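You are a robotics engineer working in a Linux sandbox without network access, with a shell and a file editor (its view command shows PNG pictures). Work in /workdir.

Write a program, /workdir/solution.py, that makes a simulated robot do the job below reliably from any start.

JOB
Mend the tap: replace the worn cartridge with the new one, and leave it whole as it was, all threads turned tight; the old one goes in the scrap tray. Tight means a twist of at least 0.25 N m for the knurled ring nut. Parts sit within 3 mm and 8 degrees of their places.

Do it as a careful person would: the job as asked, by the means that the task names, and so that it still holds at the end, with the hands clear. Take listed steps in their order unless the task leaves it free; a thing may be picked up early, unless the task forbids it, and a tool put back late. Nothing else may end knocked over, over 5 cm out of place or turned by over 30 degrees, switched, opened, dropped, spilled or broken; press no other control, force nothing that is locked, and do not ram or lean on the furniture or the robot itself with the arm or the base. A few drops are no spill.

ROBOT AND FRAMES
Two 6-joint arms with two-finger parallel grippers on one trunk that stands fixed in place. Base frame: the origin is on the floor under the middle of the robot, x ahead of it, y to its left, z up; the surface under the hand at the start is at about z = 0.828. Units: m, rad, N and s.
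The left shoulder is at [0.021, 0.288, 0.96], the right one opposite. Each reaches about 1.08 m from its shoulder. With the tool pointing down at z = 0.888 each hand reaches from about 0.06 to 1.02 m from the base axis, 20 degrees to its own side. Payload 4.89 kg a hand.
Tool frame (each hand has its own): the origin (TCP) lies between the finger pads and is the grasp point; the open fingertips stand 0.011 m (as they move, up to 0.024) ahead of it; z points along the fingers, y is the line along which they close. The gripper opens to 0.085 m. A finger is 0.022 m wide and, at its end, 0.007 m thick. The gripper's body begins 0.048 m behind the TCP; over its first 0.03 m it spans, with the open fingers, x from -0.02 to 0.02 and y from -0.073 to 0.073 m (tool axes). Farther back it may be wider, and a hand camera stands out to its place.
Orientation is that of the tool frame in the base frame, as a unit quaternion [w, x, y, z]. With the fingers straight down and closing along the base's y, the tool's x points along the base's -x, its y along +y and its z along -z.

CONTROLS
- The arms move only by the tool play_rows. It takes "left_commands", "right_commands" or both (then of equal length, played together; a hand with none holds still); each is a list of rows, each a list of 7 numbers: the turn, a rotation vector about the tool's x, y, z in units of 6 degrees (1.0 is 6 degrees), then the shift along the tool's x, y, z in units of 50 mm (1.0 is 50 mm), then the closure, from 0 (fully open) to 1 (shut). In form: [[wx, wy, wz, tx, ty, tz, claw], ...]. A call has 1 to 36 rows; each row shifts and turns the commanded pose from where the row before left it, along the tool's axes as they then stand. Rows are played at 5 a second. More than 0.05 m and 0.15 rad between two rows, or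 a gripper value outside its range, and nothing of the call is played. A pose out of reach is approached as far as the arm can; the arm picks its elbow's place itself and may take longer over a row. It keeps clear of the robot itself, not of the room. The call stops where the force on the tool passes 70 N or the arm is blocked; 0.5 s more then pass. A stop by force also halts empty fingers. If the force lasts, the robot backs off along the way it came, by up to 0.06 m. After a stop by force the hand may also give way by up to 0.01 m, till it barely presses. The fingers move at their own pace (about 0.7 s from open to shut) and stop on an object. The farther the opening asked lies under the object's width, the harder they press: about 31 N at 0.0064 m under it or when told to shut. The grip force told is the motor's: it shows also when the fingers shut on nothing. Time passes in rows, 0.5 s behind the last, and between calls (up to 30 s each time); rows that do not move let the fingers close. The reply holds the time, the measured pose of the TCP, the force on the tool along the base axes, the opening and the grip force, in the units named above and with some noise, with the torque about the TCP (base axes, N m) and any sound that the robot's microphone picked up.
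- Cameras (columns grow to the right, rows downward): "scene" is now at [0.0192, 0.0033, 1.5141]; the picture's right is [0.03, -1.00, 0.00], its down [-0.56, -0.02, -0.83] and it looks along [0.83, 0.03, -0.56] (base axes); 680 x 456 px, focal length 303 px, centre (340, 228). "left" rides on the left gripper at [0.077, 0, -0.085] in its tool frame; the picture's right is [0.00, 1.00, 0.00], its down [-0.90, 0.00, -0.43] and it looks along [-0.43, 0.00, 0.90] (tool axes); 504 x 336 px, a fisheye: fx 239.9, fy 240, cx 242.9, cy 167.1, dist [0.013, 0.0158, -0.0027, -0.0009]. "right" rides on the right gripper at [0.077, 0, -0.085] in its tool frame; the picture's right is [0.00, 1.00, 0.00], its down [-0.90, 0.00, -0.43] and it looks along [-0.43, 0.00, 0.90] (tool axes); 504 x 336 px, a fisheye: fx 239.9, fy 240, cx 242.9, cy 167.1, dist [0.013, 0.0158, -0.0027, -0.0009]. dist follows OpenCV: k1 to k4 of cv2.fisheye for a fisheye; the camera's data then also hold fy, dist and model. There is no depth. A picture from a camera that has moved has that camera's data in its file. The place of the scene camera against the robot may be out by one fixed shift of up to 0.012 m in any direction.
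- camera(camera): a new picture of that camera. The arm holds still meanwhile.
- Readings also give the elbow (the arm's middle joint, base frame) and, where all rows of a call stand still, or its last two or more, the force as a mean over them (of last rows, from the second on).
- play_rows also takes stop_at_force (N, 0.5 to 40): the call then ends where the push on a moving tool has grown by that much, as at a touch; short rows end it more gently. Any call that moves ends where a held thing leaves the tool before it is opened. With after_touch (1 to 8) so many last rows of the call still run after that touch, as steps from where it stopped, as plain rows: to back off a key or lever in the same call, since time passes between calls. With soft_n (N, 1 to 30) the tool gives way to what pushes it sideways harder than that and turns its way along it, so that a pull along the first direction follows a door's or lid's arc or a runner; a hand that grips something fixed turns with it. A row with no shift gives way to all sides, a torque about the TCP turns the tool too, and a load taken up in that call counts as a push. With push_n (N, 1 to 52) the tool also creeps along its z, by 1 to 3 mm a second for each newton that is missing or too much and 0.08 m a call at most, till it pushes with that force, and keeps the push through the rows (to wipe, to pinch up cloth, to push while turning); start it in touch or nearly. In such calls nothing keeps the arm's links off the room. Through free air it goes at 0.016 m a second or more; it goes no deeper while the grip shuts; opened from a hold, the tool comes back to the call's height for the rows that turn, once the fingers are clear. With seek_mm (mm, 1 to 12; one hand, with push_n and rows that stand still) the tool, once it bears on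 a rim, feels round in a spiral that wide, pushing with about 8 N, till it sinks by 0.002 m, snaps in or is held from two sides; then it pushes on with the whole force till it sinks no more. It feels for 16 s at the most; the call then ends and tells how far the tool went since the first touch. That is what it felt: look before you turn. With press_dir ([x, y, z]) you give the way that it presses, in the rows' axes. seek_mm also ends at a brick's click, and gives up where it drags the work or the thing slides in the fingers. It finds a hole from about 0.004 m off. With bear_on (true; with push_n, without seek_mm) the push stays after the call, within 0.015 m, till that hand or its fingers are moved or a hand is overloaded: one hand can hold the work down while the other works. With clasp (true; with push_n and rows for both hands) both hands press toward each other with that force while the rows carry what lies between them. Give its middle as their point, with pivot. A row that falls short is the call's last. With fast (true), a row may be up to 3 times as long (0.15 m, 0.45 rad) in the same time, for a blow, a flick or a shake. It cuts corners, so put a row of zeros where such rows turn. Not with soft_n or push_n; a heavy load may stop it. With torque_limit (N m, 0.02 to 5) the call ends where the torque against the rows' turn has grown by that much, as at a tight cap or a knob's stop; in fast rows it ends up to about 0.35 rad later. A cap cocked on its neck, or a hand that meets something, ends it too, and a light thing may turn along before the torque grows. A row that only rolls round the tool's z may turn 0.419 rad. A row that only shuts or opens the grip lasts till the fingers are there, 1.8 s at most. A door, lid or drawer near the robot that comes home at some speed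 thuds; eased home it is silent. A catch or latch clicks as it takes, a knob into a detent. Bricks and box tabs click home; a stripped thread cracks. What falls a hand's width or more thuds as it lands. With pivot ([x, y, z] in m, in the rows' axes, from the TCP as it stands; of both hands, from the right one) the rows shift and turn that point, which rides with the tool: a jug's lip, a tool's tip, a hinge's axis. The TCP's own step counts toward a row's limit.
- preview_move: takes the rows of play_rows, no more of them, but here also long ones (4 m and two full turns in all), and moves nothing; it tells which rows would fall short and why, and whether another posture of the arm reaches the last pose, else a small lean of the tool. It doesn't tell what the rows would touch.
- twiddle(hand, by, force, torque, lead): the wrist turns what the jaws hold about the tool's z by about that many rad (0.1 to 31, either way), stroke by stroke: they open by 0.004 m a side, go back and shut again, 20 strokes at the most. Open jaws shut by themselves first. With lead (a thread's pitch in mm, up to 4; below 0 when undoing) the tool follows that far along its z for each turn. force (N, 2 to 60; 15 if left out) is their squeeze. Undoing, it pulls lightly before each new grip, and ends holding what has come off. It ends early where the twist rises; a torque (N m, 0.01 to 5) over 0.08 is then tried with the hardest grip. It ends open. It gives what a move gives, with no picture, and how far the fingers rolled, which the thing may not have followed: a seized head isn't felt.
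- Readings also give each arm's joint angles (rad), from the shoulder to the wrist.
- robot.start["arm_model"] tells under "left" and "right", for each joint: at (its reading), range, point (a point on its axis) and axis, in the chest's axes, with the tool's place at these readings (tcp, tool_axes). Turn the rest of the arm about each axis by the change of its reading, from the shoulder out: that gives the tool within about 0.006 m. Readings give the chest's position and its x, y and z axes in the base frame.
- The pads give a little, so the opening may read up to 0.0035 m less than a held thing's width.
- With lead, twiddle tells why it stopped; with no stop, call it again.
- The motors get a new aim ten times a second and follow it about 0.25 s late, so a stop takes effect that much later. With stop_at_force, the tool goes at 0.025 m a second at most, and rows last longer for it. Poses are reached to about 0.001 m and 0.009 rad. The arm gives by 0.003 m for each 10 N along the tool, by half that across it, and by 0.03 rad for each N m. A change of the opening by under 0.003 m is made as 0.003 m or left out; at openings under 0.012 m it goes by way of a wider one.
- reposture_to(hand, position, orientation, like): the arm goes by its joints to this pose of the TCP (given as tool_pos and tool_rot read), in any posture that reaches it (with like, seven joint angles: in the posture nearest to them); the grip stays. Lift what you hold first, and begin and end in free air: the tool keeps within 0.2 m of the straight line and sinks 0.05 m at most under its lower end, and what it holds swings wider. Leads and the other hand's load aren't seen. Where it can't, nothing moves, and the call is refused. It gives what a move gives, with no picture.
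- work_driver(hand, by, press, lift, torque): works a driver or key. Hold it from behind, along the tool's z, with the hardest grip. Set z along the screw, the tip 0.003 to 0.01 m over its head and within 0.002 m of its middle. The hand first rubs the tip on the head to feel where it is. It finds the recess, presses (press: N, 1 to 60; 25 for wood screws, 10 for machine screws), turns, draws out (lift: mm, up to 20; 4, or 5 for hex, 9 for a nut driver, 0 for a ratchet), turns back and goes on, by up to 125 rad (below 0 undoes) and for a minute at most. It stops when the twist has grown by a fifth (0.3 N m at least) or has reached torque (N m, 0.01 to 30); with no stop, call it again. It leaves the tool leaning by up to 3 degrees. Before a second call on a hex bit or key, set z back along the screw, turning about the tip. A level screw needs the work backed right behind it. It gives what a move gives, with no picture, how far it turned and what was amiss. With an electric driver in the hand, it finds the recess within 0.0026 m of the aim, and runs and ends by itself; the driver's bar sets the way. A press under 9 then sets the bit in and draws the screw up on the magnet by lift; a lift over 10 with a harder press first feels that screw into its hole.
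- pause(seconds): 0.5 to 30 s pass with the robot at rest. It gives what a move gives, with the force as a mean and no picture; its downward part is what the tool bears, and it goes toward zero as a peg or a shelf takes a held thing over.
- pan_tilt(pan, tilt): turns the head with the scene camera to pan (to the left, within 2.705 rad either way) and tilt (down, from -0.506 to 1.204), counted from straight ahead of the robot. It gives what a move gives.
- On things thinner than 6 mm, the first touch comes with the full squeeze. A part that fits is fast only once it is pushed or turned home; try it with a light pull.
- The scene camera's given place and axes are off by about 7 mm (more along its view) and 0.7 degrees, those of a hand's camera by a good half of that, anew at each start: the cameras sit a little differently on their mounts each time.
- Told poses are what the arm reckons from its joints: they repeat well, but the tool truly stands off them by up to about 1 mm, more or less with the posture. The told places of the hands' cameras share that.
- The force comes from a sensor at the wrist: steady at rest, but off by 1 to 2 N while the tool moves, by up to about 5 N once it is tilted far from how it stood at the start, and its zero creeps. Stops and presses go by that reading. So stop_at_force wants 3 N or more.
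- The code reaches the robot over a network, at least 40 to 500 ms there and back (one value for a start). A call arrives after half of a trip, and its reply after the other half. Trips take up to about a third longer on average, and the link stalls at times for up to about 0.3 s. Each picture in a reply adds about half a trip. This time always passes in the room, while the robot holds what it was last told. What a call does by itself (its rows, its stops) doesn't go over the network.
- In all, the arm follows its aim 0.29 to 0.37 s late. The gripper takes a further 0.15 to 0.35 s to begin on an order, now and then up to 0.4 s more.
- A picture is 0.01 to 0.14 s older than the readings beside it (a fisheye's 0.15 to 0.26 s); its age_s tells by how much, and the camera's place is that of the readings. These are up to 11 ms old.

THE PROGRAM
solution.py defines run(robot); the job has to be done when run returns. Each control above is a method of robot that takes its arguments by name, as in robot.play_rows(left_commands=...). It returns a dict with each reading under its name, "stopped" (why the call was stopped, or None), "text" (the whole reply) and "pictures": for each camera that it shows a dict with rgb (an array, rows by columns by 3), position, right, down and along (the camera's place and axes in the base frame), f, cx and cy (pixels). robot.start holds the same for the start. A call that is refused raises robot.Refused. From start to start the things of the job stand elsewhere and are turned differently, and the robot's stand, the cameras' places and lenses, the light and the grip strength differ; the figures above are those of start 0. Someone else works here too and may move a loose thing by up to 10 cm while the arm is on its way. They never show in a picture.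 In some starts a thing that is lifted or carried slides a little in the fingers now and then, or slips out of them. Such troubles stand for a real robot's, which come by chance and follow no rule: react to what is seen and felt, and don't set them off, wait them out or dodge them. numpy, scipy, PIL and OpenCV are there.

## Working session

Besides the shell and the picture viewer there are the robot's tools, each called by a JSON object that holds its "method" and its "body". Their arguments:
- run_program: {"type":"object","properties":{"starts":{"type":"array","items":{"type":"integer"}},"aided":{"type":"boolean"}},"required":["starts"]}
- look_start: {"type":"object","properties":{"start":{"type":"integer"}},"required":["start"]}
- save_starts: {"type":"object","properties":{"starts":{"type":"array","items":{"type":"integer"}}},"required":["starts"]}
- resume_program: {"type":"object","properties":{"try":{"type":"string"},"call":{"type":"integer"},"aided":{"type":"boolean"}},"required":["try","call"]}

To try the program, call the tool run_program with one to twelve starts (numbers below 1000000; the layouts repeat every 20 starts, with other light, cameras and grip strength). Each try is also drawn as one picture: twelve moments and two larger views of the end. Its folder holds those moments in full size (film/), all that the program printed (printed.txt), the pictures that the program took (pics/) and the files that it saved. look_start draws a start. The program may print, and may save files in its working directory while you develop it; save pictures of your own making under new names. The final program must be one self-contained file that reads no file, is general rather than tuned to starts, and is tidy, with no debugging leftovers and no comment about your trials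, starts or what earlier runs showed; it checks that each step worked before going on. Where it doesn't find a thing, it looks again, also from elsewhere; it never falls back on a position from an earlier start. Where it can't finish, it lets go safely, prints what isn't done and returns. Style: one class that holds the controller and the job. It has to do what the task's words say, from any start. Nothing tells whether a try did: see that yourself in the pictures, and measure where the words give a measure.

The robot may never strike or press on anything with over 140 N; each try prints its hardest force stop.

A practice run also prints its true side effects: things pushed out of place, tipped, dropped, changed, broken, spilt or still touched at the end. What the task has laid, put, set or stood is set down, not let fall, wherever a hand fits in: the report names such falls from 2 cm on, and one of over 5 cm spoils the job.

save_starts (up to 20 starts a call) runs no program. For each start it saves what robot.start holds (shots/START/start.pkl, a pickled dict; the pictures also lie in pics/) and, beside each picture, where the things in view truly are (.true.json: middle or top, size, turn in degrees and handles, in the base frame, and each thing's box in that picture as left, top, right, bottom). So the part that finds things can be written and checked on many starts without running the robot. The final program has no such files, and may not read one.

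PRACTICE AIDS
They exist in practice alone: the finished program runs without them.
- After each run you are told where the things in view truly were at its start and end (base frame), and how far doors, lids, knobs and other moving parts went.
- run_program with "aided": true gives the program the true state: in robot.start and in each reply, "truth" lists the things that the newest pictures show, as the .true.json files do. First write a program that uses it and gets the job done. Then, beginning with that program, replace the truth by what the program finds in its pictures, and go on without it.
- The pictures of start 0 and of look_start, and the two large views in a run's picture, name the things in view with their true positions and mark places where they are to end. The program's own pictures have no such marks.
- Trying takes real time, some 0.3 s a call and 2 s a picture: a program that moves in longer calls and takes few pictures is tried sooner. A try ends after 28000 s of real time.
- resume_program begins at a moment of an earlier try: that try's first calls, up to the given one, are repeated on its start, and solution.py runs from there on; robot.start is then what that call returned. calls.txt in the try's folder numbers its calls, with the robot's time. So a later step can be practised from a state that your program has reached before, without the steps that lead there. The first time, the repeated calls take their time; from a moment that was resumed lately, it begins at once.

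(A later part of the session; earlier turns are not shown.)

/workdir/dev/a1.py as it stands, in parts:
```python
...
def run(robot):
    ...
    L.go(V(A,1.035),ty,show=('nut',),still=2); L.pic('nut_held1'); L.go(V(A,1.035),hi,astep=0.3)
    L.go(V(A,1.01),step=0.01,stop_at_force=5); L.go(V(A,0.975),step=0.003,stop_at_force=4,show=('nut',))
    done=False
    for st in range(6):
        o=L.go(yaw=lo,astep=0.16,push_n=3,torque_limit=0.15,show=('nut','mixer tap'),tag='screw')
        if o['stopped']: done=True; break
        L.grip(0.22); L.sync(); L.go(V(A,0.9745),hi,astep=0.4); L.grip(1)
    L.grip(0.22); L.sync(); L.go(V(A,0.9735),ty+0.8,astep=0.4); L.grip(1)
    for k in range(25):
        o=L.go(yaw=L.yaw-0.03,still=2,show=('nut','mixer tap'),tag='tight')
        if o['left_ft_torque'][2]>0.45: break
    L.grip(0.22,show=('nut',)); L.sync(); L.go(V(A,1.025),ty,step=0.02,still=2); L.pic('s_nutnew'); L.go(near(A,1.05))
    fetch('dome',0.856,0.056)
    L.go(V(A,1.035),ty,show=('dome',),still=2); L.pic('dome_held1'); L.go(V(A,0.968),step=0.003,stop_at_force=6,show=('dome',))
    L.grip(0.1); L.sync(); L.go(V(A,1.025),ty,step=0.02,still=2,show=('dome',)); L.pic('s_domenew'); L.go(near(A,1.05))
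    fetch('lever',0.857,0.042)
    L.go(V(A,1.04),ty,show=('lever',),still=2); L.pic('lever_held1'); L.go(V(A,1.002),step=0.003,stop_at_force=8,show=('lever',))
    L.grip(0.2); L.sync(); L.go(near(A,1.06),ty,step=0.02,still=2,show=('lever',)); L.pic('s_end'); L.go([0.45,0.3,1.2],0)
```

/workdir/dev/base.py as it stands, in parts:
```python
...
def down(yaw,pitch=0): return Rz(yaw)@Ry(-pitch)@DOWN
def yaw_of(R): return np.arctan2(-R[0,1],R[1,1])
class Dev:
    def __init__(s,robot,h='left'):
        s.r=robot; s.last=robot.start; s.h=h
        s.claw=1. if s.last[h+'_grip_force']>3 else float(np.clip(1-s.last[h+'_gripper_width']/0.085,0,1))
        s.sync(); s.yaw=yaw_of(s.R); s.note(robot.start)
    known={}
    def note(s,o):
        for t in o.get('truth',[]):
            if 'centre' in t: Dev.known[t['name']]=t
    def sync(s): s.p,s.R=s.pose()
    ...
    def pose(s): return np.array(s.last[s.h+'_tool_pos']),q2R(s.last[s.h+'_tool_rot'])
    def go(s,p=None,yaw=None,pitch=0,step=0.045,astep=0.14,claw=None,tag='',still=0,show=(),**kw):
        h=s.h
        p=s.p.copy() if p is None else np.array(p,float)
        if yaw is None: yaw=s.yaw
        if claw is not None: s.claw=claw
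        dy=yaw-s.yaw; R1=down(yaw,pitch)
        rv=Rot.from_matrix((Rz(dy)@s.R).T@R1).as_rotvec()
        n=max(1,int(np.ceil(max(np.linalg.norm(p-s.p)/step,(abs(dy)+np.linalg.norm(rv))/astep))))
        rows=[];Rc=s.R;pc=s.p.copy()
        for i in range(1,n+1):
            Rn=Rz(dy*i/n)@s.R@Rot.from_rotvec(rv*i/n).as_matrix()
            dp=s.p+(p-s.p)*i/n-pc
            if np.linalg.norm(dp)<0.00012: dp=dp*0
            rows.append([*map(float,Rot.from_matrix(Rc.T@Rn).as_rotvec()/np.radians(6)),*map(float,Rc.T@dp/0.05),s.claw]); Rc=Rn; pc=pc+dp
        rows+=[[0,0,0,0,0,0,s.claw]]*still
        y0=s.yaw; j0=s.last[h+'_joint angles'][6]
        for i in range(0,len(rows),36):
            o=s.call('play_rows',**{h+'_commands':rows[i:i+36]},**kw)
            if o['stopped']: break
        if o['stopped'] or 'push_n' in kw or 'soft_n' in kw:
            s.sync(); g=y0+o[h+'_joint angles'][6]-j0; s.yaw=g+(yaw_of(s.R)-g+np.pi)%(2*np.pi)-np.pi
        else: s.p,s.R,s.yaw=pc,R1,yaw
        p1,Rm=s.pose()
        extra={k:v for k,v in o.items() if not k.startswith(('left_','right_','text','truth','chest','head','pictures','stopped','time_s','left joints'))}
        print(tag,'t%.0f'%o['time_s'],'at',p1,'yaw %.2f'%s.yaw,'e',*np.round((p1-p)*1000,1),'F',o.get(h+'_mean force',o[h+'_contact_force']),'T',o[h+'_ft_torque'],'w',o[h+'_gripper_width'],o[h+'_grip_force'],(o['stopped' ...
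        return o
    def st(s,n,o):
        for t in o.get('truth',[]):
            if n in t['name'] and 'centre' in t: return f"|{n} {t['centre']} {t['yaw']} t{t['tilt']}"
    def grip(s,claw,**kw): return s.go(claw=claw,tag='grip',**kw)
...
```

{"method": "resume_program", "body": {"try": "runs/009_start0", "call": 164, "aided": true}}

```text
start 0: the program ran to its end; ended at 450 s after 44 calls; force stops 0; side effects: mx nut is still touched; picture: runs/011_start0/film.png
truly, at the start (base frame, m): spare mixer tap middle [0.641, -0.061, 0.895], turned -92.0 degrees; new cartridge middle [0.626, 0.15, 0.868], turned 168.0 degrees; cover dome middle [0.672, -0.062, 0.964], turned -92.0 degrees; tap lever middle [0.639, -0.061, 0.999], turned -92.0 degrees; scrap tray top [0.573, -0.257, 0.832], turned -104.0 degrees; scrap tray middle [0.573, -0.257, 0.843], turned -104.0 degrees; rechargeable battery middle [0.78, -0.25, 0.853], turned -80.0 degrees
truly, at the end (base frame, m): spare mixer tap middle [0.641, -0.061, 0.895], turned -92.0 degrees; new cartridge middle [0.67, -0.062, 0.964], turned -93.0 degrees; knurled ring nut middle [0.672, -0.062, 0.961], turned 169.0 degrees; cover dome middle [0.57, 0.241, 0.847], turned -173.0 degrees; tap lever middle [0.622, 0.32, 0.849], turned -82.0 degrees; worn cartridge middle [0.571, -0.257, 0.868], turned -92.0 degrees; scrap tray top [0.573, -0.257, 0.832], turned -104.0 degrees; silver ring middle [0.78, -0.09, 0.832], turned -90.0 degrees; reading glasses middle [0.81, 0.05, 0.849], turned -78.0 degrees; rechargeable battery middle [0.8, -0.215, 0.853], turned -80.0 degrees; rechargeable battery middle [0.78, -0.25, 0.853], turned -80.0 degrees; scrap tray middle [0.573, -0.257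, 0.843], turned -104.0 degrees; rinsing cup middle [0.9, -0.17, 0.874], turned -90.0 degrees; scent oil bottle cap middle [0.95, -0.07, 0.893], turned -80.0 degrees; scent oil bottle middle [0.95, -0.07, 0.861], turned -80.0 degrees; tap parts tray middle [0.621, 0.234, 0.834], turned -82.0 degrees
nut 150.0 tap -92.0 T [-0.19, -0.13, -0.2] F [1.7, 0.2, -0.1] 0.0496 30.9 
 t432 at [ 0.6718 -0.0618  0.9737] yaw 1.24 e -0.2 0.0 0.0 F [-0.17, 0.67, 0.39] T [0.04, 0.26, -0.18] w 0.0496 30.4  
LOG yaw 1.240 meas 1.233 nut 152.0 tap -92.0 T [0.04, 0.26, -0.18] F [0.4, 0.4, -0.1] 0.0496 30.4 
 t434 at [ 0.6718 -0.0618  0.9737] yaw 1.27 e -0.2 0.0 0.0 F [-0.62, 0.54, 0.53] T [-0.15, -0.47, -0.11] w 0.0496 31.3  
LOG yaw 1.270 meas 1.264 nut 154.0 tap -92.0 T [-0.15, -0.47, -0.11] F [-1.3, 0.8, 0.0] 0.0496 31.3 
 t436 at [ 0.6717 -0.0618  0.9735] yaw 1.30 e -0.3 0.0 -0.2 F [-0.29, 0.41, 0.39] T [0.12, 0.21, -0.16] w 0.0496 30.8  
LOG yaw 1.300 meas 1.300 nut 156.0 tap -92.0 T [0.12, 0.21, -0.16] F [-1.2, 0.5, 1.1] 0.0496 30.8 
 t438 at [ 0.6717 -0.0618  0.9735] yaw 1.33 e -0.3 0.0 -0.2 F [-0.49, 0.38, 0.53] T [0.06, 0.21, -0.13] w 0.0496 31.1  
LOG yaw 1.330 meas 1.327 nut 157.0 tap -92.0 T [0.06, 0.21, -0.13] F [0.3, -0.2, -0.1] 0.0496 31.1 
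 t439 at [ 0.6717 -0.0618  0.9735] yaw 1.36 e -0.3 0.0 -0.2 F [-0.33, 0.45, 0.62] T [-0.05, -0.06, -0.09] w 0.0496 31.0  
LOG yaw 1.360 meas 1.355 nut 159.0 tap -92.0 T [-0.05, -0.06, -0.09] F [1.1, -0.4, 0.1] 0.0496 31.0 
 t441 at [ 0.6717 -0.0618  0.9735] yaw 1.39 e -0.3 0.0 -0.2 F [-0.24, 0.21, 0.7] T [0.04, 0.12, 0.03] w 0.0496 30.8  
LOG yaw 1.390 meas 1.389 nut 161.0 tap -92.0 T [0.04, 0.12, 0.03] F [1.4, -0.6, 0.1] 0.0496 30.8 
 t443 at [ 0.6717 -0.0618  0.9735] yaw 1.42 e -0.3 0.0 -0.2 F [-0.16, 0.23, 0.55] T [0.08, 0.18, -0.05] w 0.0496 31.1  
LOG yaw 1.420 meas 1.414 nut 162.0 tap -92.0 T [0.08, 0.18, -0.05] F [0.9, -0.5, 0.1] 0.0496 31.1 
 t444 at [ 0.6717 -0.0618  0.9735] yaw 1.45 e -0.3 0.0 -0.2 F [-0.17, 0.49, 0.63] T [-0.11, -0.18, -0.03] w 0.0496 30.4  
LOG yaw 1.450 meas 1.449 nut 164.0 tap -92.0 T [-0.11, -0.18, -0.03] F [-0.9, 0.8, 0.7] 0.0496 30.4 
 t446 at [ 0.6717 -0.0618  0.9735] yaw 1.48 e -0.3 0.0 -0.2 F [-0.35, 0.51, 0.76] T [-0.02, -0.08, -0.04] w 0.0496 30.8  
LOG yaw 1.480 meas 1.479 nut 166.0 tap -92.0 T [-0.02, -0.08, -0.04] F [-1.7, 1.1, 1.6] 0.0496 30.8 
 t448 at [ 0.6717 -0.0618  0.9735] yaw 1.51 e -0.3 0.0 -0.2 F [-0.42, 0.67, 0.71] T [-0.01, 0.05, -0.03] w 0.0496 30.7  
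LOG yaw 1.510 meas 1.507 nut 168.0 tap -92.0 T [-0.01, 0.05, -0.03] F [-1.4, 1.1, 1.5] 0.0496 30.7 
 t450 at [ 0.6717 -0.0618  0.9736] yaw 1.54 e -0.3 0.0 -0.1 F [-0.2, 0.74, 0.64] T [-0.19, -0.18, -0.04] w 0.0496 30.5  
LOG yaw 1.540 meas 1.540 nut 169.0 tap -92.0 T [-0.19, -0.18, -0.04] F [0.4, 0.6, 0.2] 0.0496 30.5
```

```bash
cd /workdir; grep LOG runs/011_start0/printed.txt | sed -E 's/ F .*\] / /; s/T \[[^,]*,[^,]*, ([^]]*)\]/Tz \1/; s/LOG yaw//; s/tap -92.0//' | head -34
```

```text
 1.900 meas 1.902 nut -176.0  Tz 0.03 0.0496 30.6 
 1.870 meas 1.872 nut -177.0  Tz 0.06 0.0496 30.7 
 1.840 meas 1.843 nut -179.0  Tz 0.06 0.0496 30.7 
 1.810 meas 1.809 nut 179.0  Tz 0.06 0.0496 30.5 
 1.780 meas 1.786 nut 178.0  Tz 0.05 0.0496 30.6 
 1.750 meas 1.751 nut 176.0  Tz 0.05 0.0496 30.5 
 1.720 meas 1.721 nut 174.0  Tz 0.05 0.0496 30.7 
 1.690 meas 1.692 nut 172.0  Tz 0.04 0.0496 30.9 
 1.660 meas 1.660 nut 170.0  Tz 0.05 0.0496 30.3 
 1.630 meas 1.636 nut 169.0  Tz 0.03 0.0496 31.0 
 1.600 meas 1.605 nut 167.0  Tz 0.04 0.0496 30.1 
 1.570 meas 1.569 nut 165.0  Tz 0.04 0.0496 30.2 
 1.540 meas 1.543 nut 164.0  Tz 0.03 0.0496 30.6 
 1.510 meas 1.509 nut 162.0  Tz 0.06 0.0496 30.6 
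 1.480 meas 1.485 nut 160.0  Tz 0.06 0.0496 30.6 
 1.450 meas 1.452 nut 158.0  Tz 0.09 0.0496 31.4 
 1.420 meas 1.419 nut 157.0  Tz 0.02 0.0496 30.6 
 1.390 meas 1.397 nut 155.0  Tz 0.14 0.0496 30.3 
 1.360 meas 1.363 nut 153.0  Tz 0.17 0.0496 30.4 
 1.330 meas 1.333 nut 152.0  Tz 0.18 0.0496 30.1 
 1.300 meas 1.305 nut 150.0  Tz 0.25 0.0496 30.5 
 1.270 meas 1.277 nut 149.0  Tz 0.27 0.0496 30.6 
 1.240 meas 1.250 nut 148.0  Tz 0.32 0.0496 30.9 
 1.210 meas 1.223 nut 147.0  Tz 0.4 0.0496 30.8 
 1.180 meas 1.189 nut 147.0  Tz 0.4 0.0496 30.9 
 1.150 meas 1.158 nut 146.0  Tz 0.26 0.0496 30.9 
 1.120 meas 1.124 nut 146.0  Tz 0.11 0.0496 30.8 
 1.120 meas 1.120 nut 146.0  Tz 0.12 0.0496 30.7 
 1.120 meas 1.119 nut 146.0  Tz -0.02 0.0496 30.6 
 1.120 meas 1.119 nut 146.0  Tz -0.08 0.0496 30.8 
 1.150 meas 1.139 nut 147.0  Tz -0.31 0.0496 30.0 
 1.180 meas 1.169 nut 149.0  Tz -0.29 0.0496 30.5 
 1.210 meas 1.201 nut 150.0  Tz -0.2 0.0496 30.9 
 1.240 meas 1.233 nut 152.0  Tz -0.18 0.0496 30.4 
```

```bash
cd /workdir; cat > dev/e9.py <<'EOF'
import builtins
def V(xy,z): return np.array([xy[0],xy[1],z])
def run(robot):
    d=Dev(robot); d.R=down(d.yaw); A=np.array([0.6718,-0.062]); ty=-0.035
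    out=[]
    def log(o,n): 
        out.append(' '.join(map(str,['LOG cmd %.4f'%d.p[2],d.pose()[0],d.st(n,o),'F',o.get('left_mean force',o['left_contact_force']),o.get('heard',''),bool(o['stopped'])])))
    z=d.p[2]
    for k in range(12):
        o=d.go(V(A,z-0.001*(k+1)),still=3); log(o,'dome')
        if o['left_mean force'][2]>32: break
    log(d.go(V(A,z-0.001),still=3),'dome')
    d.grip(0.1); d.go(V(A,1.05),ty)
    S=[0.6543,0.3245]
    d.go(V(S,1.05),0.14,claw=0.3); d.go(V(S,0.857)); d.grip(1); d.go(V(S,1.05)); d.go(V(A,1.04),ty,still=2)
    for z in [1.03,1.026,1.024,1.022,1.02,1.017,1.013,1.009]+list(np.arange(1.008,0.995,-0.001)):
        o=d.go(V(A,z),still=3,step=0.003); log(o,'lever')
        if o['left_mean force'][2]>32: break
    log(d.go(V(A,1.006),still=3),'lever')
    d.grip(0.2); log(d.go(V(A,1.06),ty),'lever')
    open('log.txt','w').write('\n'.join(out))
EOF
cat dev/base.py dev/e9.py | sed 's/^        print(tag/        if QUIET==0: print(tag/; s/^class Dev:/QUIET=1\nclass Dev:/' > solution.py
```

```text
(no output)
```

{"method": "resume_program", "body": {"try": "runs/009_start0", "call": 189, "aided": true}}

```text
start 0: the program ran to its end; ended at 513 s after 45 calls; force stops 0; side effects: none; picture: runs/012_start0/film.png
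truly, at the start (base frame, m): spare mixer tap middle [0.641, -0.061, 0.895], turned -92.0 degrees; new cartridge middle [0.626, 0.15, 0.868], turned 168.0 degrees; cover dome middle [0.672, -0.062, 0.964], turned -92.0 degrees; tap lever middle [0.639, -0.061, 0.999], turned -92.0 degrees; scrap tray top [0.573, -0.257, 0.832], turned -104.0 degrees; scrap tray middle [0.573, -0.257, 0.843], turned -104.0 degrees; rechargeable battery middle [0.78, -0.25, 0.853], turned -80.0 degrees
truly, at the end (base frame, m): spare mixer tap middle [0.641, -0.061, 0.895], turned -92.0 degrees; new cartridge middle [0.67, -0.062, 0.964], turned -92.0 degrees; knurled ring nut middle [0.672, -0.062, 0.961], turned 146.0 degrees; cover dome middle [0.672, -0.062, 0.964], turned -92.0 degrees; tap lever middle [0.639, -0.061, 0.999], turned -92.0 degrees; worn cartridge middle [0.571, -0.257, 0.868], turned -92.0 degrees; scrap tray top [0.573, -0.257, 0.832], turned -104.0 degrees; silver ring middle [0.78, -0.09, 0.832], turned -90.0 degrees; reading glasses middle [0.81, 0.05, 0.849], turned -78.0 degrees; rechargeable battery middle [0.8, -0.215, 0.853], turned -80.0 degrees; rechargeable battery middle [0.78, -0.25, 0.853], turned -80.0 degrees; scrap tray middle [0.573, -0.257, 0.843], turned -104.0 degrees; rinsing cup middle [0.9, -0.17, 0.874], turned -90.0 degrees; scent oil bottle cap middle [0.95, -0.07, 0.893], turned -80.0 degrees; scent oil bottle middle [0.95, -0.07, 0.861], turned -80.0 degrees; tap parts tray middle [0.621, 0.234, 0.834], turned -82.0 degrees
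truly, parts that move: top centre bench drawer slides from 0 (shut) to 380 (open) mm: 0 at the start, 0 to 0 on the way, 0 at the end
```

```bash
cd /workdir; cat runs/012_start0/log.txt
```

```text
LOG cmd 0.9718 [ 0.6719 -0.0619  0.9727] |dome [0.671, -0.062, 0.965] -92.0 t0 F [1.7, 1.36, 2.22]  False
LOG cmd 0.9708 [ 0.672  -0.0619  0.9726] |dome [0.671, -0.062, 0.965] -92.0 t0 F [0.64, 1.46, 4.4]  False
LOG cmd 0.9698 [ 0.6719 -0.0619  0.9726] |dome [0.671, -0.062, 0.965] -92.0 t0 F [2.23, 1.43, 6.09]  False
LOG cmd 0.9688 [ 0.672  -0.0619  0.9725] |dome [0.671, -0.062, 0.965] -92.0 t0 F [0.05, 1.82, 8.11]  False
LOG cmd 0.9678 [ 0.6719 -0.062   0.9725] |dome [0.671, -0.062, 0.965] -92.0 t0 F [1.7, 1.74, 9.72]  False
LOG cmd 0.9668 [ 0.6719 -0.062   0.9725] |dome [0.671, -0.062, 0.965] -92.0 t0 F [1.81, 1.97, 11.58]  False
LOG cmd 0.9658 [ 0.6721 -0.062   0.9725] |dome [0.671, -0.062, 0.965] -92.0 t0 F [-0.63, 2.36, 13.6]  False
LOG cmd 0.9648 [ 0.672  -0.0621  0.9724] |dome [0.671, -0.062, 0.965] -92.0 t0 F [1.26, 2.32, 15.26]  False
LOG cmd 0.9638 [ 0.672  -0.0621  0.9724] |dome [0.671, -0.062, 0.965] -92.0 t0 F [1.14, 2.5, 17.1]  False
LOG cmd 0.9628 [ 0.672  -0.0621  0.9723] |dome [0.671, -0.062, 0.964] -92.0 t0 F [1.0, 2.71, 18.88]  False
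LOG cmd 0.9618 [ 0.6722 -0.0618  0.9711] |dome [0.672, -0.062, 0.964] -92.0 t0 F [1.49, 3.31, 19.53] snap False
LOG cmd 0.9608 [ 0.6722 -0.0618  0.971 ] |dome [0.672, -0.062, 0.964] -92.0 t0 F [0.77, 2.75, 21.11]  False
LOG cmd 0.9718 [ 0.6722 -0.0618  0.9711] |dome [0.672, -0.062, 0.964] -92.0 t0 F [2.83, 1.01, 1.76]  False
LOG cmd 1.0300 [ 0.6717 -0.0622  1.0297] |lever [0.641, -0.061, 1.024] -92.0 t0 F [-0.23, 0.41, -0.53]  False
LOG cmd 1.0260 [ 0.6718 -0.0622  1.0254] |lever [0.641, -0.061, 1.02] -92.0 t0 F [-0.2, 0.55, -0.69]  False
LOG cmd 1.0240 [ 0.6717 -0.0622  1.0242] |lever [0.641, -0.061, 1.019] -92.0 t0 F [0.0, 0.39, -0.67]  False
LOG cmd 1.0220 [ 0.6717 -0.0624  1.0215] |lever [0.641, -0.061, 1.016] -92.0 t0 F [0.05, 0.42, -0.73]  False
LOG cmd 1.0200 [ 0.6715 -0.0624  1.0206] |lever [0.641, -0.061, 1.015] -92.0 t0 F [-1.19, 0.5, 1.33]  False
LOG cmd 1.0170 [ 0.6705 -0.0619  1.0161] |lever [0.64, -0.061, 1.011] -92.0 t0 F [-3.04, 0.45, 0.56]  False
LOG cmd 1.0130 [ 0.6705 -0.0621  1.0128] |lever [0.64, -0.061, 1.007] -92.0 t0 F [-3.37, 0.4, 0.99]  False
LOG cmd 1.0090 [ 0.6706 -0.0621  1.009 ] |lever [0.64, -0.061, 1.003] -92.0 t0 F [-4.4, 0.64, 0.94]  False
LOG cmd 1.0080 [ 0.6703 -0.0619  1.008 ] |lever [0.64, -0.061, 1.003] -92.0 t0 F [-4.69, 0.85, 1.16]  False
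LOG cmd 1.0070 [ 0.6706 -0.0621  1.0069] |lever [0.64, -0.061, 1.002] -92.0 t0 F [-4.79, 1.06, 0.87]  False
LOG cmd 1.0060 [ 0.6703 -0.0618  1.0058] |lever [0.64, -0.061, 1.0] -92.0 t0 F [-4.56, 0.99, 0.61]  False
LOG cmd 1.0050 [ 0.6702 -0.0618  1.0054] |lever [0.64, -0.061, 1.0] -92.0 t0 F [-4.34, 0.91, 1.78]  False
LOG cmd 1.0040 [ 0.6702 -0.0618  1.0054] |lever [0.64, -0.061, 1.0] -92.0 t0 F [-4.33, 0.97, 2.54]  False
LOG cmd 1.0030 [ 0.6702 -0.0618  1.0053] |lever [0.64, -0.061, 1.0] -92.0 t0 F [-4.42, 1.08, 4.42]  False
LOG cmd 1.0020 [ 0.6702 -0.0618  1.0053] |lever [0.64, -0.061, 1.0] -92.0 t0 F [-4.5, 1.17, 6.31]  False
LOG cmd 1.0010 [ 0.6702 -0.0618  1.0053] |lever [0.64, -0.061, 1.0] -92.0 t0 F [-4.63, 1.28, 8.18]  False
LOG cmd 1.0000 [ 0.6703 -0.0619  1.0051] |lever [0.64, -0.061, 1.0] -92.0 t0 F [-4.73, 1.41, 10.04]  False
LOG cmd 0.9990 [ 0.6703 -0.0619  1.0051] |lever [0.64, -0.061, 1.0] -92.0 t0 F [-4.84, 1.47, 11.98]  False
LOG cmd 0.9980 [ 0.6703 -0.0619  1.0051] |lever [0.64, -0.061, 1.0] -92.0 t0 F [-4.98, 1.61, 13.83]  False
LOG cmd 0.9970 [ 0.6703 -0.0619  1.005 ] |lever [0.64, -0.061, 1.0] -92.0 t0 F [-5.16, 1.72, 15.73]  False
LOG cmd 0.9960 [ 0.6703 -0.0619  1.005 ] |lever [0.64, -0.061, 0.999] -92.0 t0 F [-5.4, 1.92, 17.65]  False
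LOG cmd 0.9950 [ 0.6702 -0.0618  1.0041] |lever [0.639, -0.061, 0.999] -92.0 t0 F [-6.27, 2.26, 18.73] snap False
LOG cmd 1.0060 [ 0.6702 -0.0618  1.0041] |lever [0.639, -0.061, 0.999] -92.0 t0 F [-3.79, 0.37, -1.58]  False
LOG cmd 1.0600 [ 0.6713 -0.0617  1.0601] |lever [0.639, -0.061, 0.999] -92.0 t0 F [-0.6, 0.6, -0.1]  False
```

```bash
cd /workdir; python3 - <<'EOF'
s=open('dev/base.py').read()
s=s.replace("        print(tag,'t%.0f'","        LOG(tag,'t%.0f'")
s=s.replace("class Dev:","""import json
_f=open('log.txt','w'); _g=open('truth.jsonl','w')
def LOG(*a): print(*a,file=_f,flush=True)
class Dev:""")
s=s.replace("""    def note(s,o):
""","""    def note(s,o):
        print(json.dumps(dict(t=o.get('time_s'),L=o.get('left_tool_pos'),Lq=o.get('left_tool_rot'),Lw=o.get('left_gripper_width'),R=o.get('right_tool_pos'),Rq=o.get('right_tool_rot'),Rw=o.get('right_gripper_width'),heard=o.get('heard'),stopped=o.get('stopped'),things={t['name']:t['centre']+[t['yaw'],t['tilt']] for t in o.get('truth',[]) if 'tilt' in t})),file=_g,flush=True)
""")
s=s.replace("'left joints'))","'left joints','right joints'))")
open('dev/base.py','w').write(s)
s=open('dev/a1.py').read()
s=s.replace("""    L.grip(0.1); L.sync(); L.go(V(A,1.025)""","""    L.go(V(A,0.957),step=0.003,show=('dome',),still=2,tag='push'); L.go(V(A,0.971),step=0.005)
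    L.grip(0.1); L.sync(); L.go(V(A,1.025)""")
s=s.replace("""L.go(V(A,1.002),step=0.003,stop_at_force=8,show=('lever',))""","""L.go(V(A,1.002),step=0.003,stop_at_force=15,show=('lever',)); L.go(V(A,0.99),step=0.003,show=('lever',),still=2,tag='push'); L.go(V(A,1.004),step=0.005)""")
s=s.replace("for k in range(25):","for k in range(8):").replace(">0.45: break",">0.36: break")
open('dev/a1.py','w').write(s)
EOF
cat dev/base.py dev/a1.py > solution.py
```

```text
(no output)
```

{"method": "run_program", "body": {"starts": [1,4,5,6,8,17], "aided": true}}

```text
start 1: the program ran to its end; ended at 456 s after 207 calls; force stops 0; side effects: none; picture: runs/013_start1/film.png
truly, at the start (base frame, m): spare mixer tap middle [0.739, 0.056, 0.895], turned -65.0 degrees; new cartridge middle [0.748, 0.244, 0.868], turned -97.0 degrees; cover dome middle [0.766, 0.069, 0.964], turned -65.0 degrees; tap lever middle [0.737, 0.055, 0.999], turned -65.0 degrees; scrap tray top [0.757, -0.202, 0.832], turned -68.0 degrees
truly, at the end (base frame, m): spare mixer tap middle [0.739, 0.056, 0.895], turned -64.0 degrees; cover dome middle [0.766, 0.069, 0.964], turned -65.0 degrees; tap lever middle [0.737, 0.055, 0.999], turned -64.0 degrees; worn cartridge middle [0.755, -0.203, 0.868], turned -64.0 degrees; scrap tray top [0.757, -0.202, 0.832], turned -68.0 degrees; tap parts tray middle [0.694, 0.322, 0.834], turned -93.0 degrees
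truly, parts that move: battery tester test button slides from 0 (shut) to 3 (open) mm: -0 at the start, -0 to -0 on the way, -0 at the end; top centre bench drawer slides from 0 (shut) to 380 (open) mm: 0 at the start, 0 to 0 on the way, 0 at the end; wax warmer heat dial turns from 0 (shut) to 180 (open) degrees: 0 at the start, 0 to 0 on the way, 0 at the end; middle centre bench drawer slides from 0 (shut) to 380 (open) mm: 0 at the start, 0 to 0 on the way, 0 at the end; ultraviolet box lid turns from 0 (shut) to 100 (open) degrees: -0 at the start, -0 to -0 on the way, -0 at the end; top right bench drawer slides from 0 (shut) to 380 (open) mm: 0 at the start, 0 to 0 on the way, 0 at the end
tap [0.7665 0.0691] 0.4363323129985824 -3.279326588258972 2.680673411741028
cart in tray [ 0.058  -0.0751]

start 4: the program ran to its end; ended at 407 s after 207 calls; force stops 0; side effects: none; picture: runs/013_start4/film.png
truly, at the start (base frame, m): spare mixer tap middle [0.559, 0.069, 0.895], turned -59.0 degrees; new cartridge middle [0.585, 0.251, 0.868], turned 61.0 degrees; cover dome middle [0.585, 0.085, 0.964], turned -59.0 degrees; tap lever middle [0.557, 0.068, 0.999], turned -59.0 degrees; scrap tray top [0.511, -0.137, 0.832], turned -99.0 degrees; scrap tray middle [0.511, -0.137, 0.843], turned -99.0 degrees; tap parts tray middle [0.564, 0.34, 0.834], turned -90.0 degrees; measuring jug middle [0.79, 0.37, 0.9], turned 110.0 degrees; rechargeable battery middle [0.73, -0.15, 0.853], turned -80.0 degrees; rechargeable battery middle [0.75, -0.115, 0.853], turned -80.0 degrees; battery tester test button middle [0.746, -0.234, 0.851], slid to -0.0 (shut 0.0, open 0.003); battery tester middle [0.78, -0.23, 0.848], turned -84.0 degrees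; silver ring middle [0.73, 0.01, 0.832], turned -90.0 degrees; mixer tap leaflet middle [0.561, 0.709, 0.961], turned -96.0 degrees; wax disc middle [0.75, 0.56, 0.836], turned -80.0 degrees; reading glasses middle [0.76, 0.15, 0.849], turned -78.0 degrees
truly, at the end (base frame, m): spare mixer tap middle [0.559, 0.069, 0.895], turned -59.0 degrees; cover dome middle [0.585, 0.085, 0.964], turned -60.0 degrees; tap lever middle [0.557, 0.069, 0.999], turned -60.0 degrees; worn cartridge middle [0.51, -0.137, 0.868], turned -59.0 degrees; scrap tray top [0.511, -0.137, 0.832], turned -99.0 degrees; paper tissue middle [0.56, -0.65, 0.828], its own corners [[0.487, -0.606, 0.828], [0.516, -0.723, 0.828], [0.633, -0.694, 0.828], [0.604, -0.577, 0.828]], 100% lying open; tap parts tray middle [0.564, 0.34, 0.834], turned -90.0 degrees; ultraviolet box start button middle [0.713, -0.51, 0.861], slid to -0.0 (shut 0.0, open 0.003)
truly, parts that move: battery tester test button slides from 0 (shut) to 3 (open) mm: -0 at the start, -0 to -0 on the way, -0 at the end; ultraviolet box start button slides from 0 (shut) to 3 (open) mm: -0 at the start, -0 to -0 on the way, -0 at the end; top centre bench drawer slides from 0 (shut) to 380 (open) mm: 0 at the start, 0 to 0 on the way, 0 at the end; wax warmer heat dial turns from 0 (shut) to 180 (open) degrees: 0 at the start, 0 to 0 on the way, 0 at the end; top right bench drawer slides from 0 (shut) to 380 (open) mm: 0 at the start, 0 to 0 on the way, 0 at the end
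tap [0.5853 0.085 ] 0.5410520681182421 -3.3424541396628205 2.6175458603371795
cart in tray [ 0.021 -0.089]

start 5: the program crashed; ended at 274 s after 153 calls; force stops 0; side effects: none; picture: runs/013_start5/film.png
truly, at the start (base frame, m): spare mixer tap middle [0.602, 0.007, 0.895], turned -111.0 degrees; new cartridge middle [0.557, 0.187, 0.868], turned 175.0 degrees; cover dome middle [0.631, -0.004, 0.964], turned -111.0 degrees; tap lever middle [0.6, 0.008, 0.999], turned -111.0 degrees; scrap tray top [0.529, -0.236, 0.832], turned -81.0 degrees; tap parts tray middle [0.564, 0.279, 0.834], turned -92.0 degrees; reading glasses middle [0.76, 0.1, 0.849], turned -78.0 degrees; measuring jug middle [0.79, 0.32, 0.9], turned 110.0 degrees; scrap tray middle [0.529, -0.236, 0.843], turned -81.0 degrees; silver ring middle [0.73, -0.04, 0.832], turned -90.0 degrees
truly, at the end (base frame, m): spare mixer tap middle [0.602, 0.007, 0.895], turned -111.0 degrees; new cartridge middle [0.629, -0.003, 0.964], turned -112.0 degrees; knurled ring nut middle [0.625, 0.134, 0.844], turned 68.0 degrees; cover dome middle [0.515, 0.296, 0.847], turned 178.0 degrees; tap lever middle [0.579, 0.364, 0.849], turned -92.0 degrees; worn cartridge middle [0.527, -0.235, 0.868], turned -108.0 degrees; scrap tray top [0.529, -0.236, 0.832], turned -81.0 degrees; silver ring middle [0.73, -0.04, 0.832], turned -90.0 degrees; reading glasses middle [0.76, 0.1, 0.849], turned -78.0 degrees; rechargeable battery middle [0.75, -0.165, 0.853], turned -80.0 degrees; rechargeable battery middle [0.73, -0.2, 0.853], turned -80.0 degrees; rinsing cup middle [0.85, -0.12, 0.874], turned -90.0 degrees; scent oil bottle middle [0.9, -0.02, 0.861], turned -80.0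 degrees; scrap tray middle [0.529, -0.236, 0.843], turned -81.0 degrees; battery tester test button middle [0.746, -0.284, 0.851], slid to -0.0 (shut 0.0, open 0.003); tap parts tray middle [0.564, 0.279, 0.834], turned -92.0 degrees
truly, parts that move: ultraviolet box start button slides from 0 (shut) to 3 (open) mm: -0 at the start, -0 to -0 on the way, -0 at the end; battery tester test button slides from 0 (shut) to 3 (open) mm: -0 at the start, -0 to -0 on the way, -0 at the end; scent diffuser mist button slides from 0 (shut) to 3 (open) mm: -0 at the start, -0 to -0 on the way, -0 at the end; top centre bench drawer slides from 0 (shut) to 380 (open) mm: 0 at the start, 0 to 0 on the way, 0 at the end; wax warmer heat dial turns from 0 (shut) to 180 (open) degrees: 0 at the start, 0 to 0 on the way, 0 at the end; middle centre bench drawer slides from 0 (shut) to 380 (open) mm: 0 at the start, 0 to 0 on the way, 0 at the end; ultraviolet box lid turns from 0 (shut) to 100 (open) degrees: -0 at the start, -0 to -0 on the way, -0 at the end; top right bench drawer slides from 0 (shut) to 380 (open) mm: 0 at the start, 0 to 0 on the way, 0 at the end
tap [ 0.631  -0.0041] -0.3665191429188092 -3.4392769762252566 2.5207230237747433
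cart in tray [-0.0038 -0.0922]
Traceback (most recent call last):
  File "solution.py", line 166, in run
    L.grip(0.22); L.sync(); L.go(V(A,0.9745),hi,astep=0.4); L.grip(1)
                            ~~~~^^^^^^^^^^^^^^^^^^^^^^^^^^
  File "solution.py", line 47, in go
    o=s.call('play_rows',**{h+'_commands':rows[i:i+36]},**kw)
  File "solution.py", line 25, in call
    o=getattr(s.r,name)(**kw)
Refused: row 1 steps farther than a row can; nothing moved

start 6: the program ran to its end; ended at 472 s after 216 calls; force stops 0; side effects: none; picture: runs/013_start6/film.png
truly, at the start (base frame, m): spare mixer tap middle [0.6, 0.034, 0.895], turned -71.0 degrees; new cartridge middle [0.527, 0.221, 0.868], turned 68.0 degrees; cover dome middle [0.629, 0.044, 0.964], turned -71.0 degrees; tap lever middle [0.599, 0.033, 0.999], turned -71.0 degrees; scrap tray top [0.668, -0.175, 0.832], turned -82.0 degrees; tap parts tray middle [0.598, 0.327, 0.834], turned -87.0 degrees; scrap tray middle [0.668, -0.175, 0.843], turned -82.0 degrees
truly, at the end (base frame, m): spare mixer tap middle [0.6, 0.034, 0.895], turned -71.0 degrees; cover dome middle [0.629, 0.044, 0.965], turned -71.0 degrees; tap lever middle [0.598, 0.033, 0.999], turned -71.0 degrees; worn cartridge middle [0.666, -0.175, 0.868], turned -71.0 degrees; scrap tray top [0.668, -0.175, 0.832], turned -82.0 degrees; tap parts tray middle [0.598, 0.327, 0.834], turned -87.0 degrees; paper tissue middle [0.61, -0.65, 0.828], its own corners [[0.537, -0.606, 0.828], [0.566, -0.723, 0.828], [0.683, -0.694, 0.828], [0.654, -0.577, 0.828]], 100% lying open; ultraviolet box start button middle [0.763, -0.51, 0.861], slid to -0.0 (shut 0.0, open 0.003)
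truly, parts that move: ultraviolet box start button slides from 0 (shut) to 3 (open) mm: -0 at the start, -0 to -0 on the way, -0 at the end; battery tester test button slides from 0 (shut) to 3 (open) mm: -0 at the start, -0 to -0 on the way, -0 at the end; top centre bench drawer slides from 0 (shut) to 380 (open) mm: 0 at the start, 0 to 0 on the way, 0 at the end; middle centre bench drawer slides from 0 (shut) to 380 (open) mm: 0 at the start, 0 to 0 on the way, 0 at the end; ultraviolet box lid turns from 0 (shut) to 100 (open) degrees: -0 at the start, -0 to -0 on the way, -0 at the end; top right bench drawer slides from 0 (shut) to 380 (open) mm: 0 at the start, 0 to 0 on the way, 0 at the end; wax warmer heat dial turns from 0 (shut) to 180 (open) degrees: 0 at the start, 0 to 0 on the way, 0 at the end
tap [0.6292 0.044 ] 0.33161255787892263 -3.376474804470617 2.5835251955293828
cart in tray [-0.0765 -0.1021]

start 8: the program ran to its end; ended at 390 s after 207 calls; force stops 0; side effects: none; picture: runs/013_start8/film.png
truly, at the start (base frame, m): spare mixer tap middle [0.689, -0.102, 0.895], turned -101.0 degrees; new cartridge middle [0.693, 0.104, 0.868], turned 131.0 degrees; cover dome middle [0.719, -0.108, 0.964], turned -101.0 degrees; tap lever middle [0.687, -0.102, 0.999], turned -101.0 degrees; scrap tray top [0.714, -0.354, 0.832], turned -99.0 degrees
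truly, at the end (base frame, m): spare mixer tap middle [0.689, -0.102, 0.895], turned -101.0 degrees; cover dome middle [0.719, -0.108, 0.964], turned -101.0 degrees; tap lever middle [0.687, -0.102, 0.999], turned -101.0 degrees; worn cartridge middle [0.713, -0.354, 0.868], turned -101.0 degrees; scrap tray top [0.714, -0.354, 0.832], turned -99.0 degrees; tap parts tray middle [0.678, 0.194, 0.834], turned -86.0 degrees
truly, parts that move: battery tester test button slides from 0 (shut) to 3 (open) mm: -0 at the start, -0 to -0 on the way, -0 at the end; scent diffuser mist button slides from 0 (shut) to 3 (open) mm: -0 at the start, -0 to -0 on the way, -0 at the end; top centre bench drawer slides from 0 (shut) to 380 (open) mm: 0 at the start, 0 to 0 on the way, 0 at the end; wax warmer heat dial turns from 0 (shut) to 180 (open) degrees: 0 at the start, 0 to 0 on the way, 0 at the end; middle centre bench drawer slides from 0 (shut) to 380 (open) mm: 0 at the start, 0 to 0 on the way, 0 at the end; ultraviolet box lid turns from 0 (shut) to 100 (open) degrees: -0 at the start, -0 to -0 on the way, -0 at the end; top right bench drawer slides from 0 (shut) to 380 (open) mm: 0 at the start, 0 to 0 on the way, 0 at the end
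tap [ 0.7192 -0.108 ] -0.19198621771937624 -3.504337802561114 2.455662197438886
cart in tray [ 0.0087 -0.0908]

start 17: the program ran to its end; ended at 407 s after 213 calls; force stops 0; side effects: none; picture: runs/013_start17/film.png
truly, at the start (base frame, m): spare mixer tap middle [0.612, -0.028, 0.895], turned -46.0 degrees; new cartridge middle [0.612, 0.165, 0.868], turned 142.0 degrees; cover dome middle [0.634, -0.007, 0.964], turned -46.0 degrees; tap lever middle [0.611, -0.03, 0.999], turned -46.0 degrees; scrap tray top [0.592, -0.284, 0.832], turned -90.0 degrees; tap parts tray middle [0.598, 0.247, 0.834], turned -92.0 degrees; scrap tray middle [0.592, -0.284, 0.843], turned -90.0 degrees; rechargeable battery middle [0.78, -0.25, 0.853], turned -80.0 degrees; measuring jug middle [0.84, 0.27, 0.9], turned 110.0 degrees; battery tester test button middle [0.796, -0.334, 0.851], slid to -0.0 (shut 0.0, open 0.003); rechargeable battery middle [0.8, -0.215, 0.853], turned -80.0 degrees; reading glasses middle [0.81, 0.05, 0.849], turned -78.0 degrees
truly, at the end (base frame, m): spare mixer tap middle [0.612, -0.028, 0.895], turned -46.0 degrees; cover dome middle [0.634, -0.007, 0.964], turned -46.0 degrees; tap lever middle [0.61, -0.029, 0.999], turned -46.0 degrees; worn cartridge middle [0.59, -0.286, 0.868], turned -46.0 degrees; scrap tray top [0.592, -0.284, 0.832], turned -90.0 degrees; tap parts tray middle [0.598, 0.247, 0.834], turned -92.0 degrees; scrap tray middle [0.592, -0.284, 0.843], turned -90.0 degrees; paper tissue middle [0.61, -0.75, 0.828], its own corners [[0.537, -0.706, 0.828], [0.566, -0.823, 0.828], [0.683, -0.794, 0.828], [0.654, -0.677, 0.828]], 100% lying open
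truly, parts that move: battery tester test button slides from 0 (shut) to 3 (open) mm: -0 at the start, -0 to -0 on the way, -0 at the end; top centre bench drawer slides from 0 (shut) to 380 (open) mm: 0 at the start, 0 to 0 on the way, 0 at the end; wax warmer heat dial turns from 0 (shut) to 180 (open) degrees: 0 at the start, 0 to 0 on the way, 0 at the end; middle centre bench drawer slides from 0 (shut) to 380 (open) mm: 0 at the start, 0 to 0 on the way, 0 at the end; ultraviolet box lid turns from 0 (shut) to 100 (open) degrees: -0 at the start, -0 to -0 on the way, -0 at the end; top right bench drawer slides from 0 (shut) to 380 (open) mm: 0 at the start, 0 to 0 on the way, 0 at the end
tap [ 0.6341 -0.0067] 0.767944870877505 -3.440685103425952 2.519314896574048
cart in tray [ 0.0169 -0.0815]
```

```bash
cd /workdir; cat > dev/events.py <<'EOF'
import sys,json,numpy as np
from scipy.spatial.transform import Rotation as Rot
np.set_printoptions(precision=1,suppress=True)
def q2R(q): return Rot.from_quat([q[1],q[2],q[3],q[0]]).as_matrix()
N=['spare mixer tap','new cartridge','worn cartridge','cover dome','tap lever','knurled ring nut','scrap tray','tap parts tray']
for run in sys.argv[1:]:
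    print('==',run); prev={}; cur=None; snd=[]
    for k,l in enumerate(open(run+'/truth.jsonl')):
        r=json.loads(l)
        if r['L']: cur=r
        if r.get('heard'): snd.append('%.0f:%s'%(cur['t'],r['heard']))
        for n in N:
            if n not in r['things']: continue
            v=r['things'][n]; p=np.array(v[:3]); rel={}
            for h in 'LR':
                R=q2R(cur[h+'q']); hy=np.degrees(np.arctan2(-R[0,1],R[1,1]))
                rel[h]=(R.T@(p-cur[h])*1000,(v[3]-hy+180)%360-180)
            if n in prev:
                p0,v0,rel0,t0=prev[n]
                still=np.linalg.norm(p-p0)<0.0025 and abs((v[3]-v0[3]+180)%360-180)<3 and abs(v[4]-v0[4])<2
                held=any(np.linalg.norm(rel[h][0]-rel0[h][0])<1.9 and abs((rel[h][1]-rel0[h][1]+180)%360-180)<2.5 for h in 'LR') and abs(v[4]-v0[4])<2
                if not still and not held:
                    h=min('LR',key=lambda h:np.linalg.norm(rel0[h][0]))
                    print('  t %.0f-%.0f'%(t0,cur['t']),n,v0,'->',v,'| in',h,rel0[h][0],round(rel0[h][1]),'->',rel[h][0],round(rel[h][1]),'w',cur[h+'w'])
            prev[n]=(p,v,rel,cur['t'])
    print('  ',' '.join(snd))
EOF
python3 dev/events.py runs/013_start*
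```

```text
== runs/013_start1
  t 371-373 knurled ring nut [0.766, 0.069, 0.961, -130.0, 0] -> [0.766, 0.069, 0.961, 159.0, 0] | in L [-0.6  0.3 13. ] 76 -> [ 0.8  0.6 12.4] 68 w 0.0488
   55:pop 84:pop 416:snap 447:snap
== runs/013_start17
   42:pop 67:pop 373:snap 399:snap
== runs/013_start4
  t 331-333 knurled ring nut [0.585, 0.085, 0.961, -135.0, 0] -> [0.585, 0.085, 0.961, 153.0, 0] | in L [-0.3 -0.  13.1] 75 -> [-0.5  0.  12.6] 68 w 0.0488
  t 353-356 cover dome [0.513, 0.354, 0.847, -180.0, 0] -> [0.517, 0.354, 0.848, 179.0, 1] | in L [ 0.3 -4.1  8.4] -89 -> [ 0.1 -0.1  7.5] -90 w 0.056
  t 396-399 tap lever [0.558, 0.069, 1.013, -60.0, 0] -> [0.557, 0.069, 0.999, -60.0, 0] | in L [30.1  0.5  7.4] -91 -> [31.3  0.7  4.7] -91 w 0.0415
   48:pop 71:pop 372:snap 399:snap
== runs/013_start5
  t 145-148 knurled ring nut [0.63, -0.004, 1.021, -4.0, 0] -> [0.639, 0.12, 0.853, -45.0, 90] | in L [ 1.   0.1 10.5] 18 -> [-62.7  -8.2 189.4] 22 w 0.0013
  t 190-192 worn cartridge [0.629, -0.003, 1.013, -111.0, 0] -> [0.527, -0.235, 1.011, -108.0, 0] | in R [ 3.8  1.9 29.4] -151 -> [ 4.3  1.3 31.7] -148 w 0.0224
  t 249-251 knurled ring nut [0.639, 0.12, 0.853, -45.0, 90] -> [0.641, 0.109, 0.853, -90.0, 90] | in L [ 0.1 -1.1  2.5] 47 -> [-10.9   1.4   2.6] 2 w 0.016
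  t 252-254 knurled ring nut [0.64, 0.109, 0.873, -90.0, 90] -> [0.64, 0.109, 1.045, -90.0, 90] | in L [-10.8   0.7   2.7] 2 -> [-11.2   0.3   4.8] 2 w 0.016
  t 272-274 knurled ring nut [0.621, -0.001, 1.024, 165.0, 90] -> [0.625, 0.134, 0.844, 68.0, 158] | in L [-11.2  -0.1   5.3] 2 -> [ -46.3 -130.   184.5] -95 w 0.0664
   45:pop 65:pop 148:thud
== runs/013_start6
  t 54-57 tap lever [0.599, 0.033, 1.033, -71.0, 0] -> [0.607, 0.412, 1.042, -87.0, 2] | in L [32.2 -0.5  7.1] -90 -> [31.6 -0.8  8.6] -90 w 0.0415
  t 62-64 tap lever [0.607, 0.412, 0.849, -87.0, 2] -> [0.608, 0.412, 0.849, -87.0, 0] | in L [32.2 -0.5  8.4] -90 -> [31.2 -0.5  8.4] -90 w 0.0551
  t 170-175 knurled ring nut [0.629, 0.043, 1.021, 36.0, 0] -> [0.649, 0.334, 1.037, -66.0, 0] | in L [ 0.5 -0.9 11.7] 17 -> [-0.1  0.  11.7] 21 w 0.049
   54:pop 77:pop 432:snap 436:pop 463:snap
== runs/013_start8
  t 317-319 knurled ring nut [0.719, -0.108, 0.961, -143.0, 0] -> [0.719, -0.108, 0.961, 147.0, 0] | in L [-0.2  0.4 13.6] 76 -> [ 0.2  0.3 13.3] 69 w 0.0486
   42:pop 66:pop 354:snap 380:snap
```

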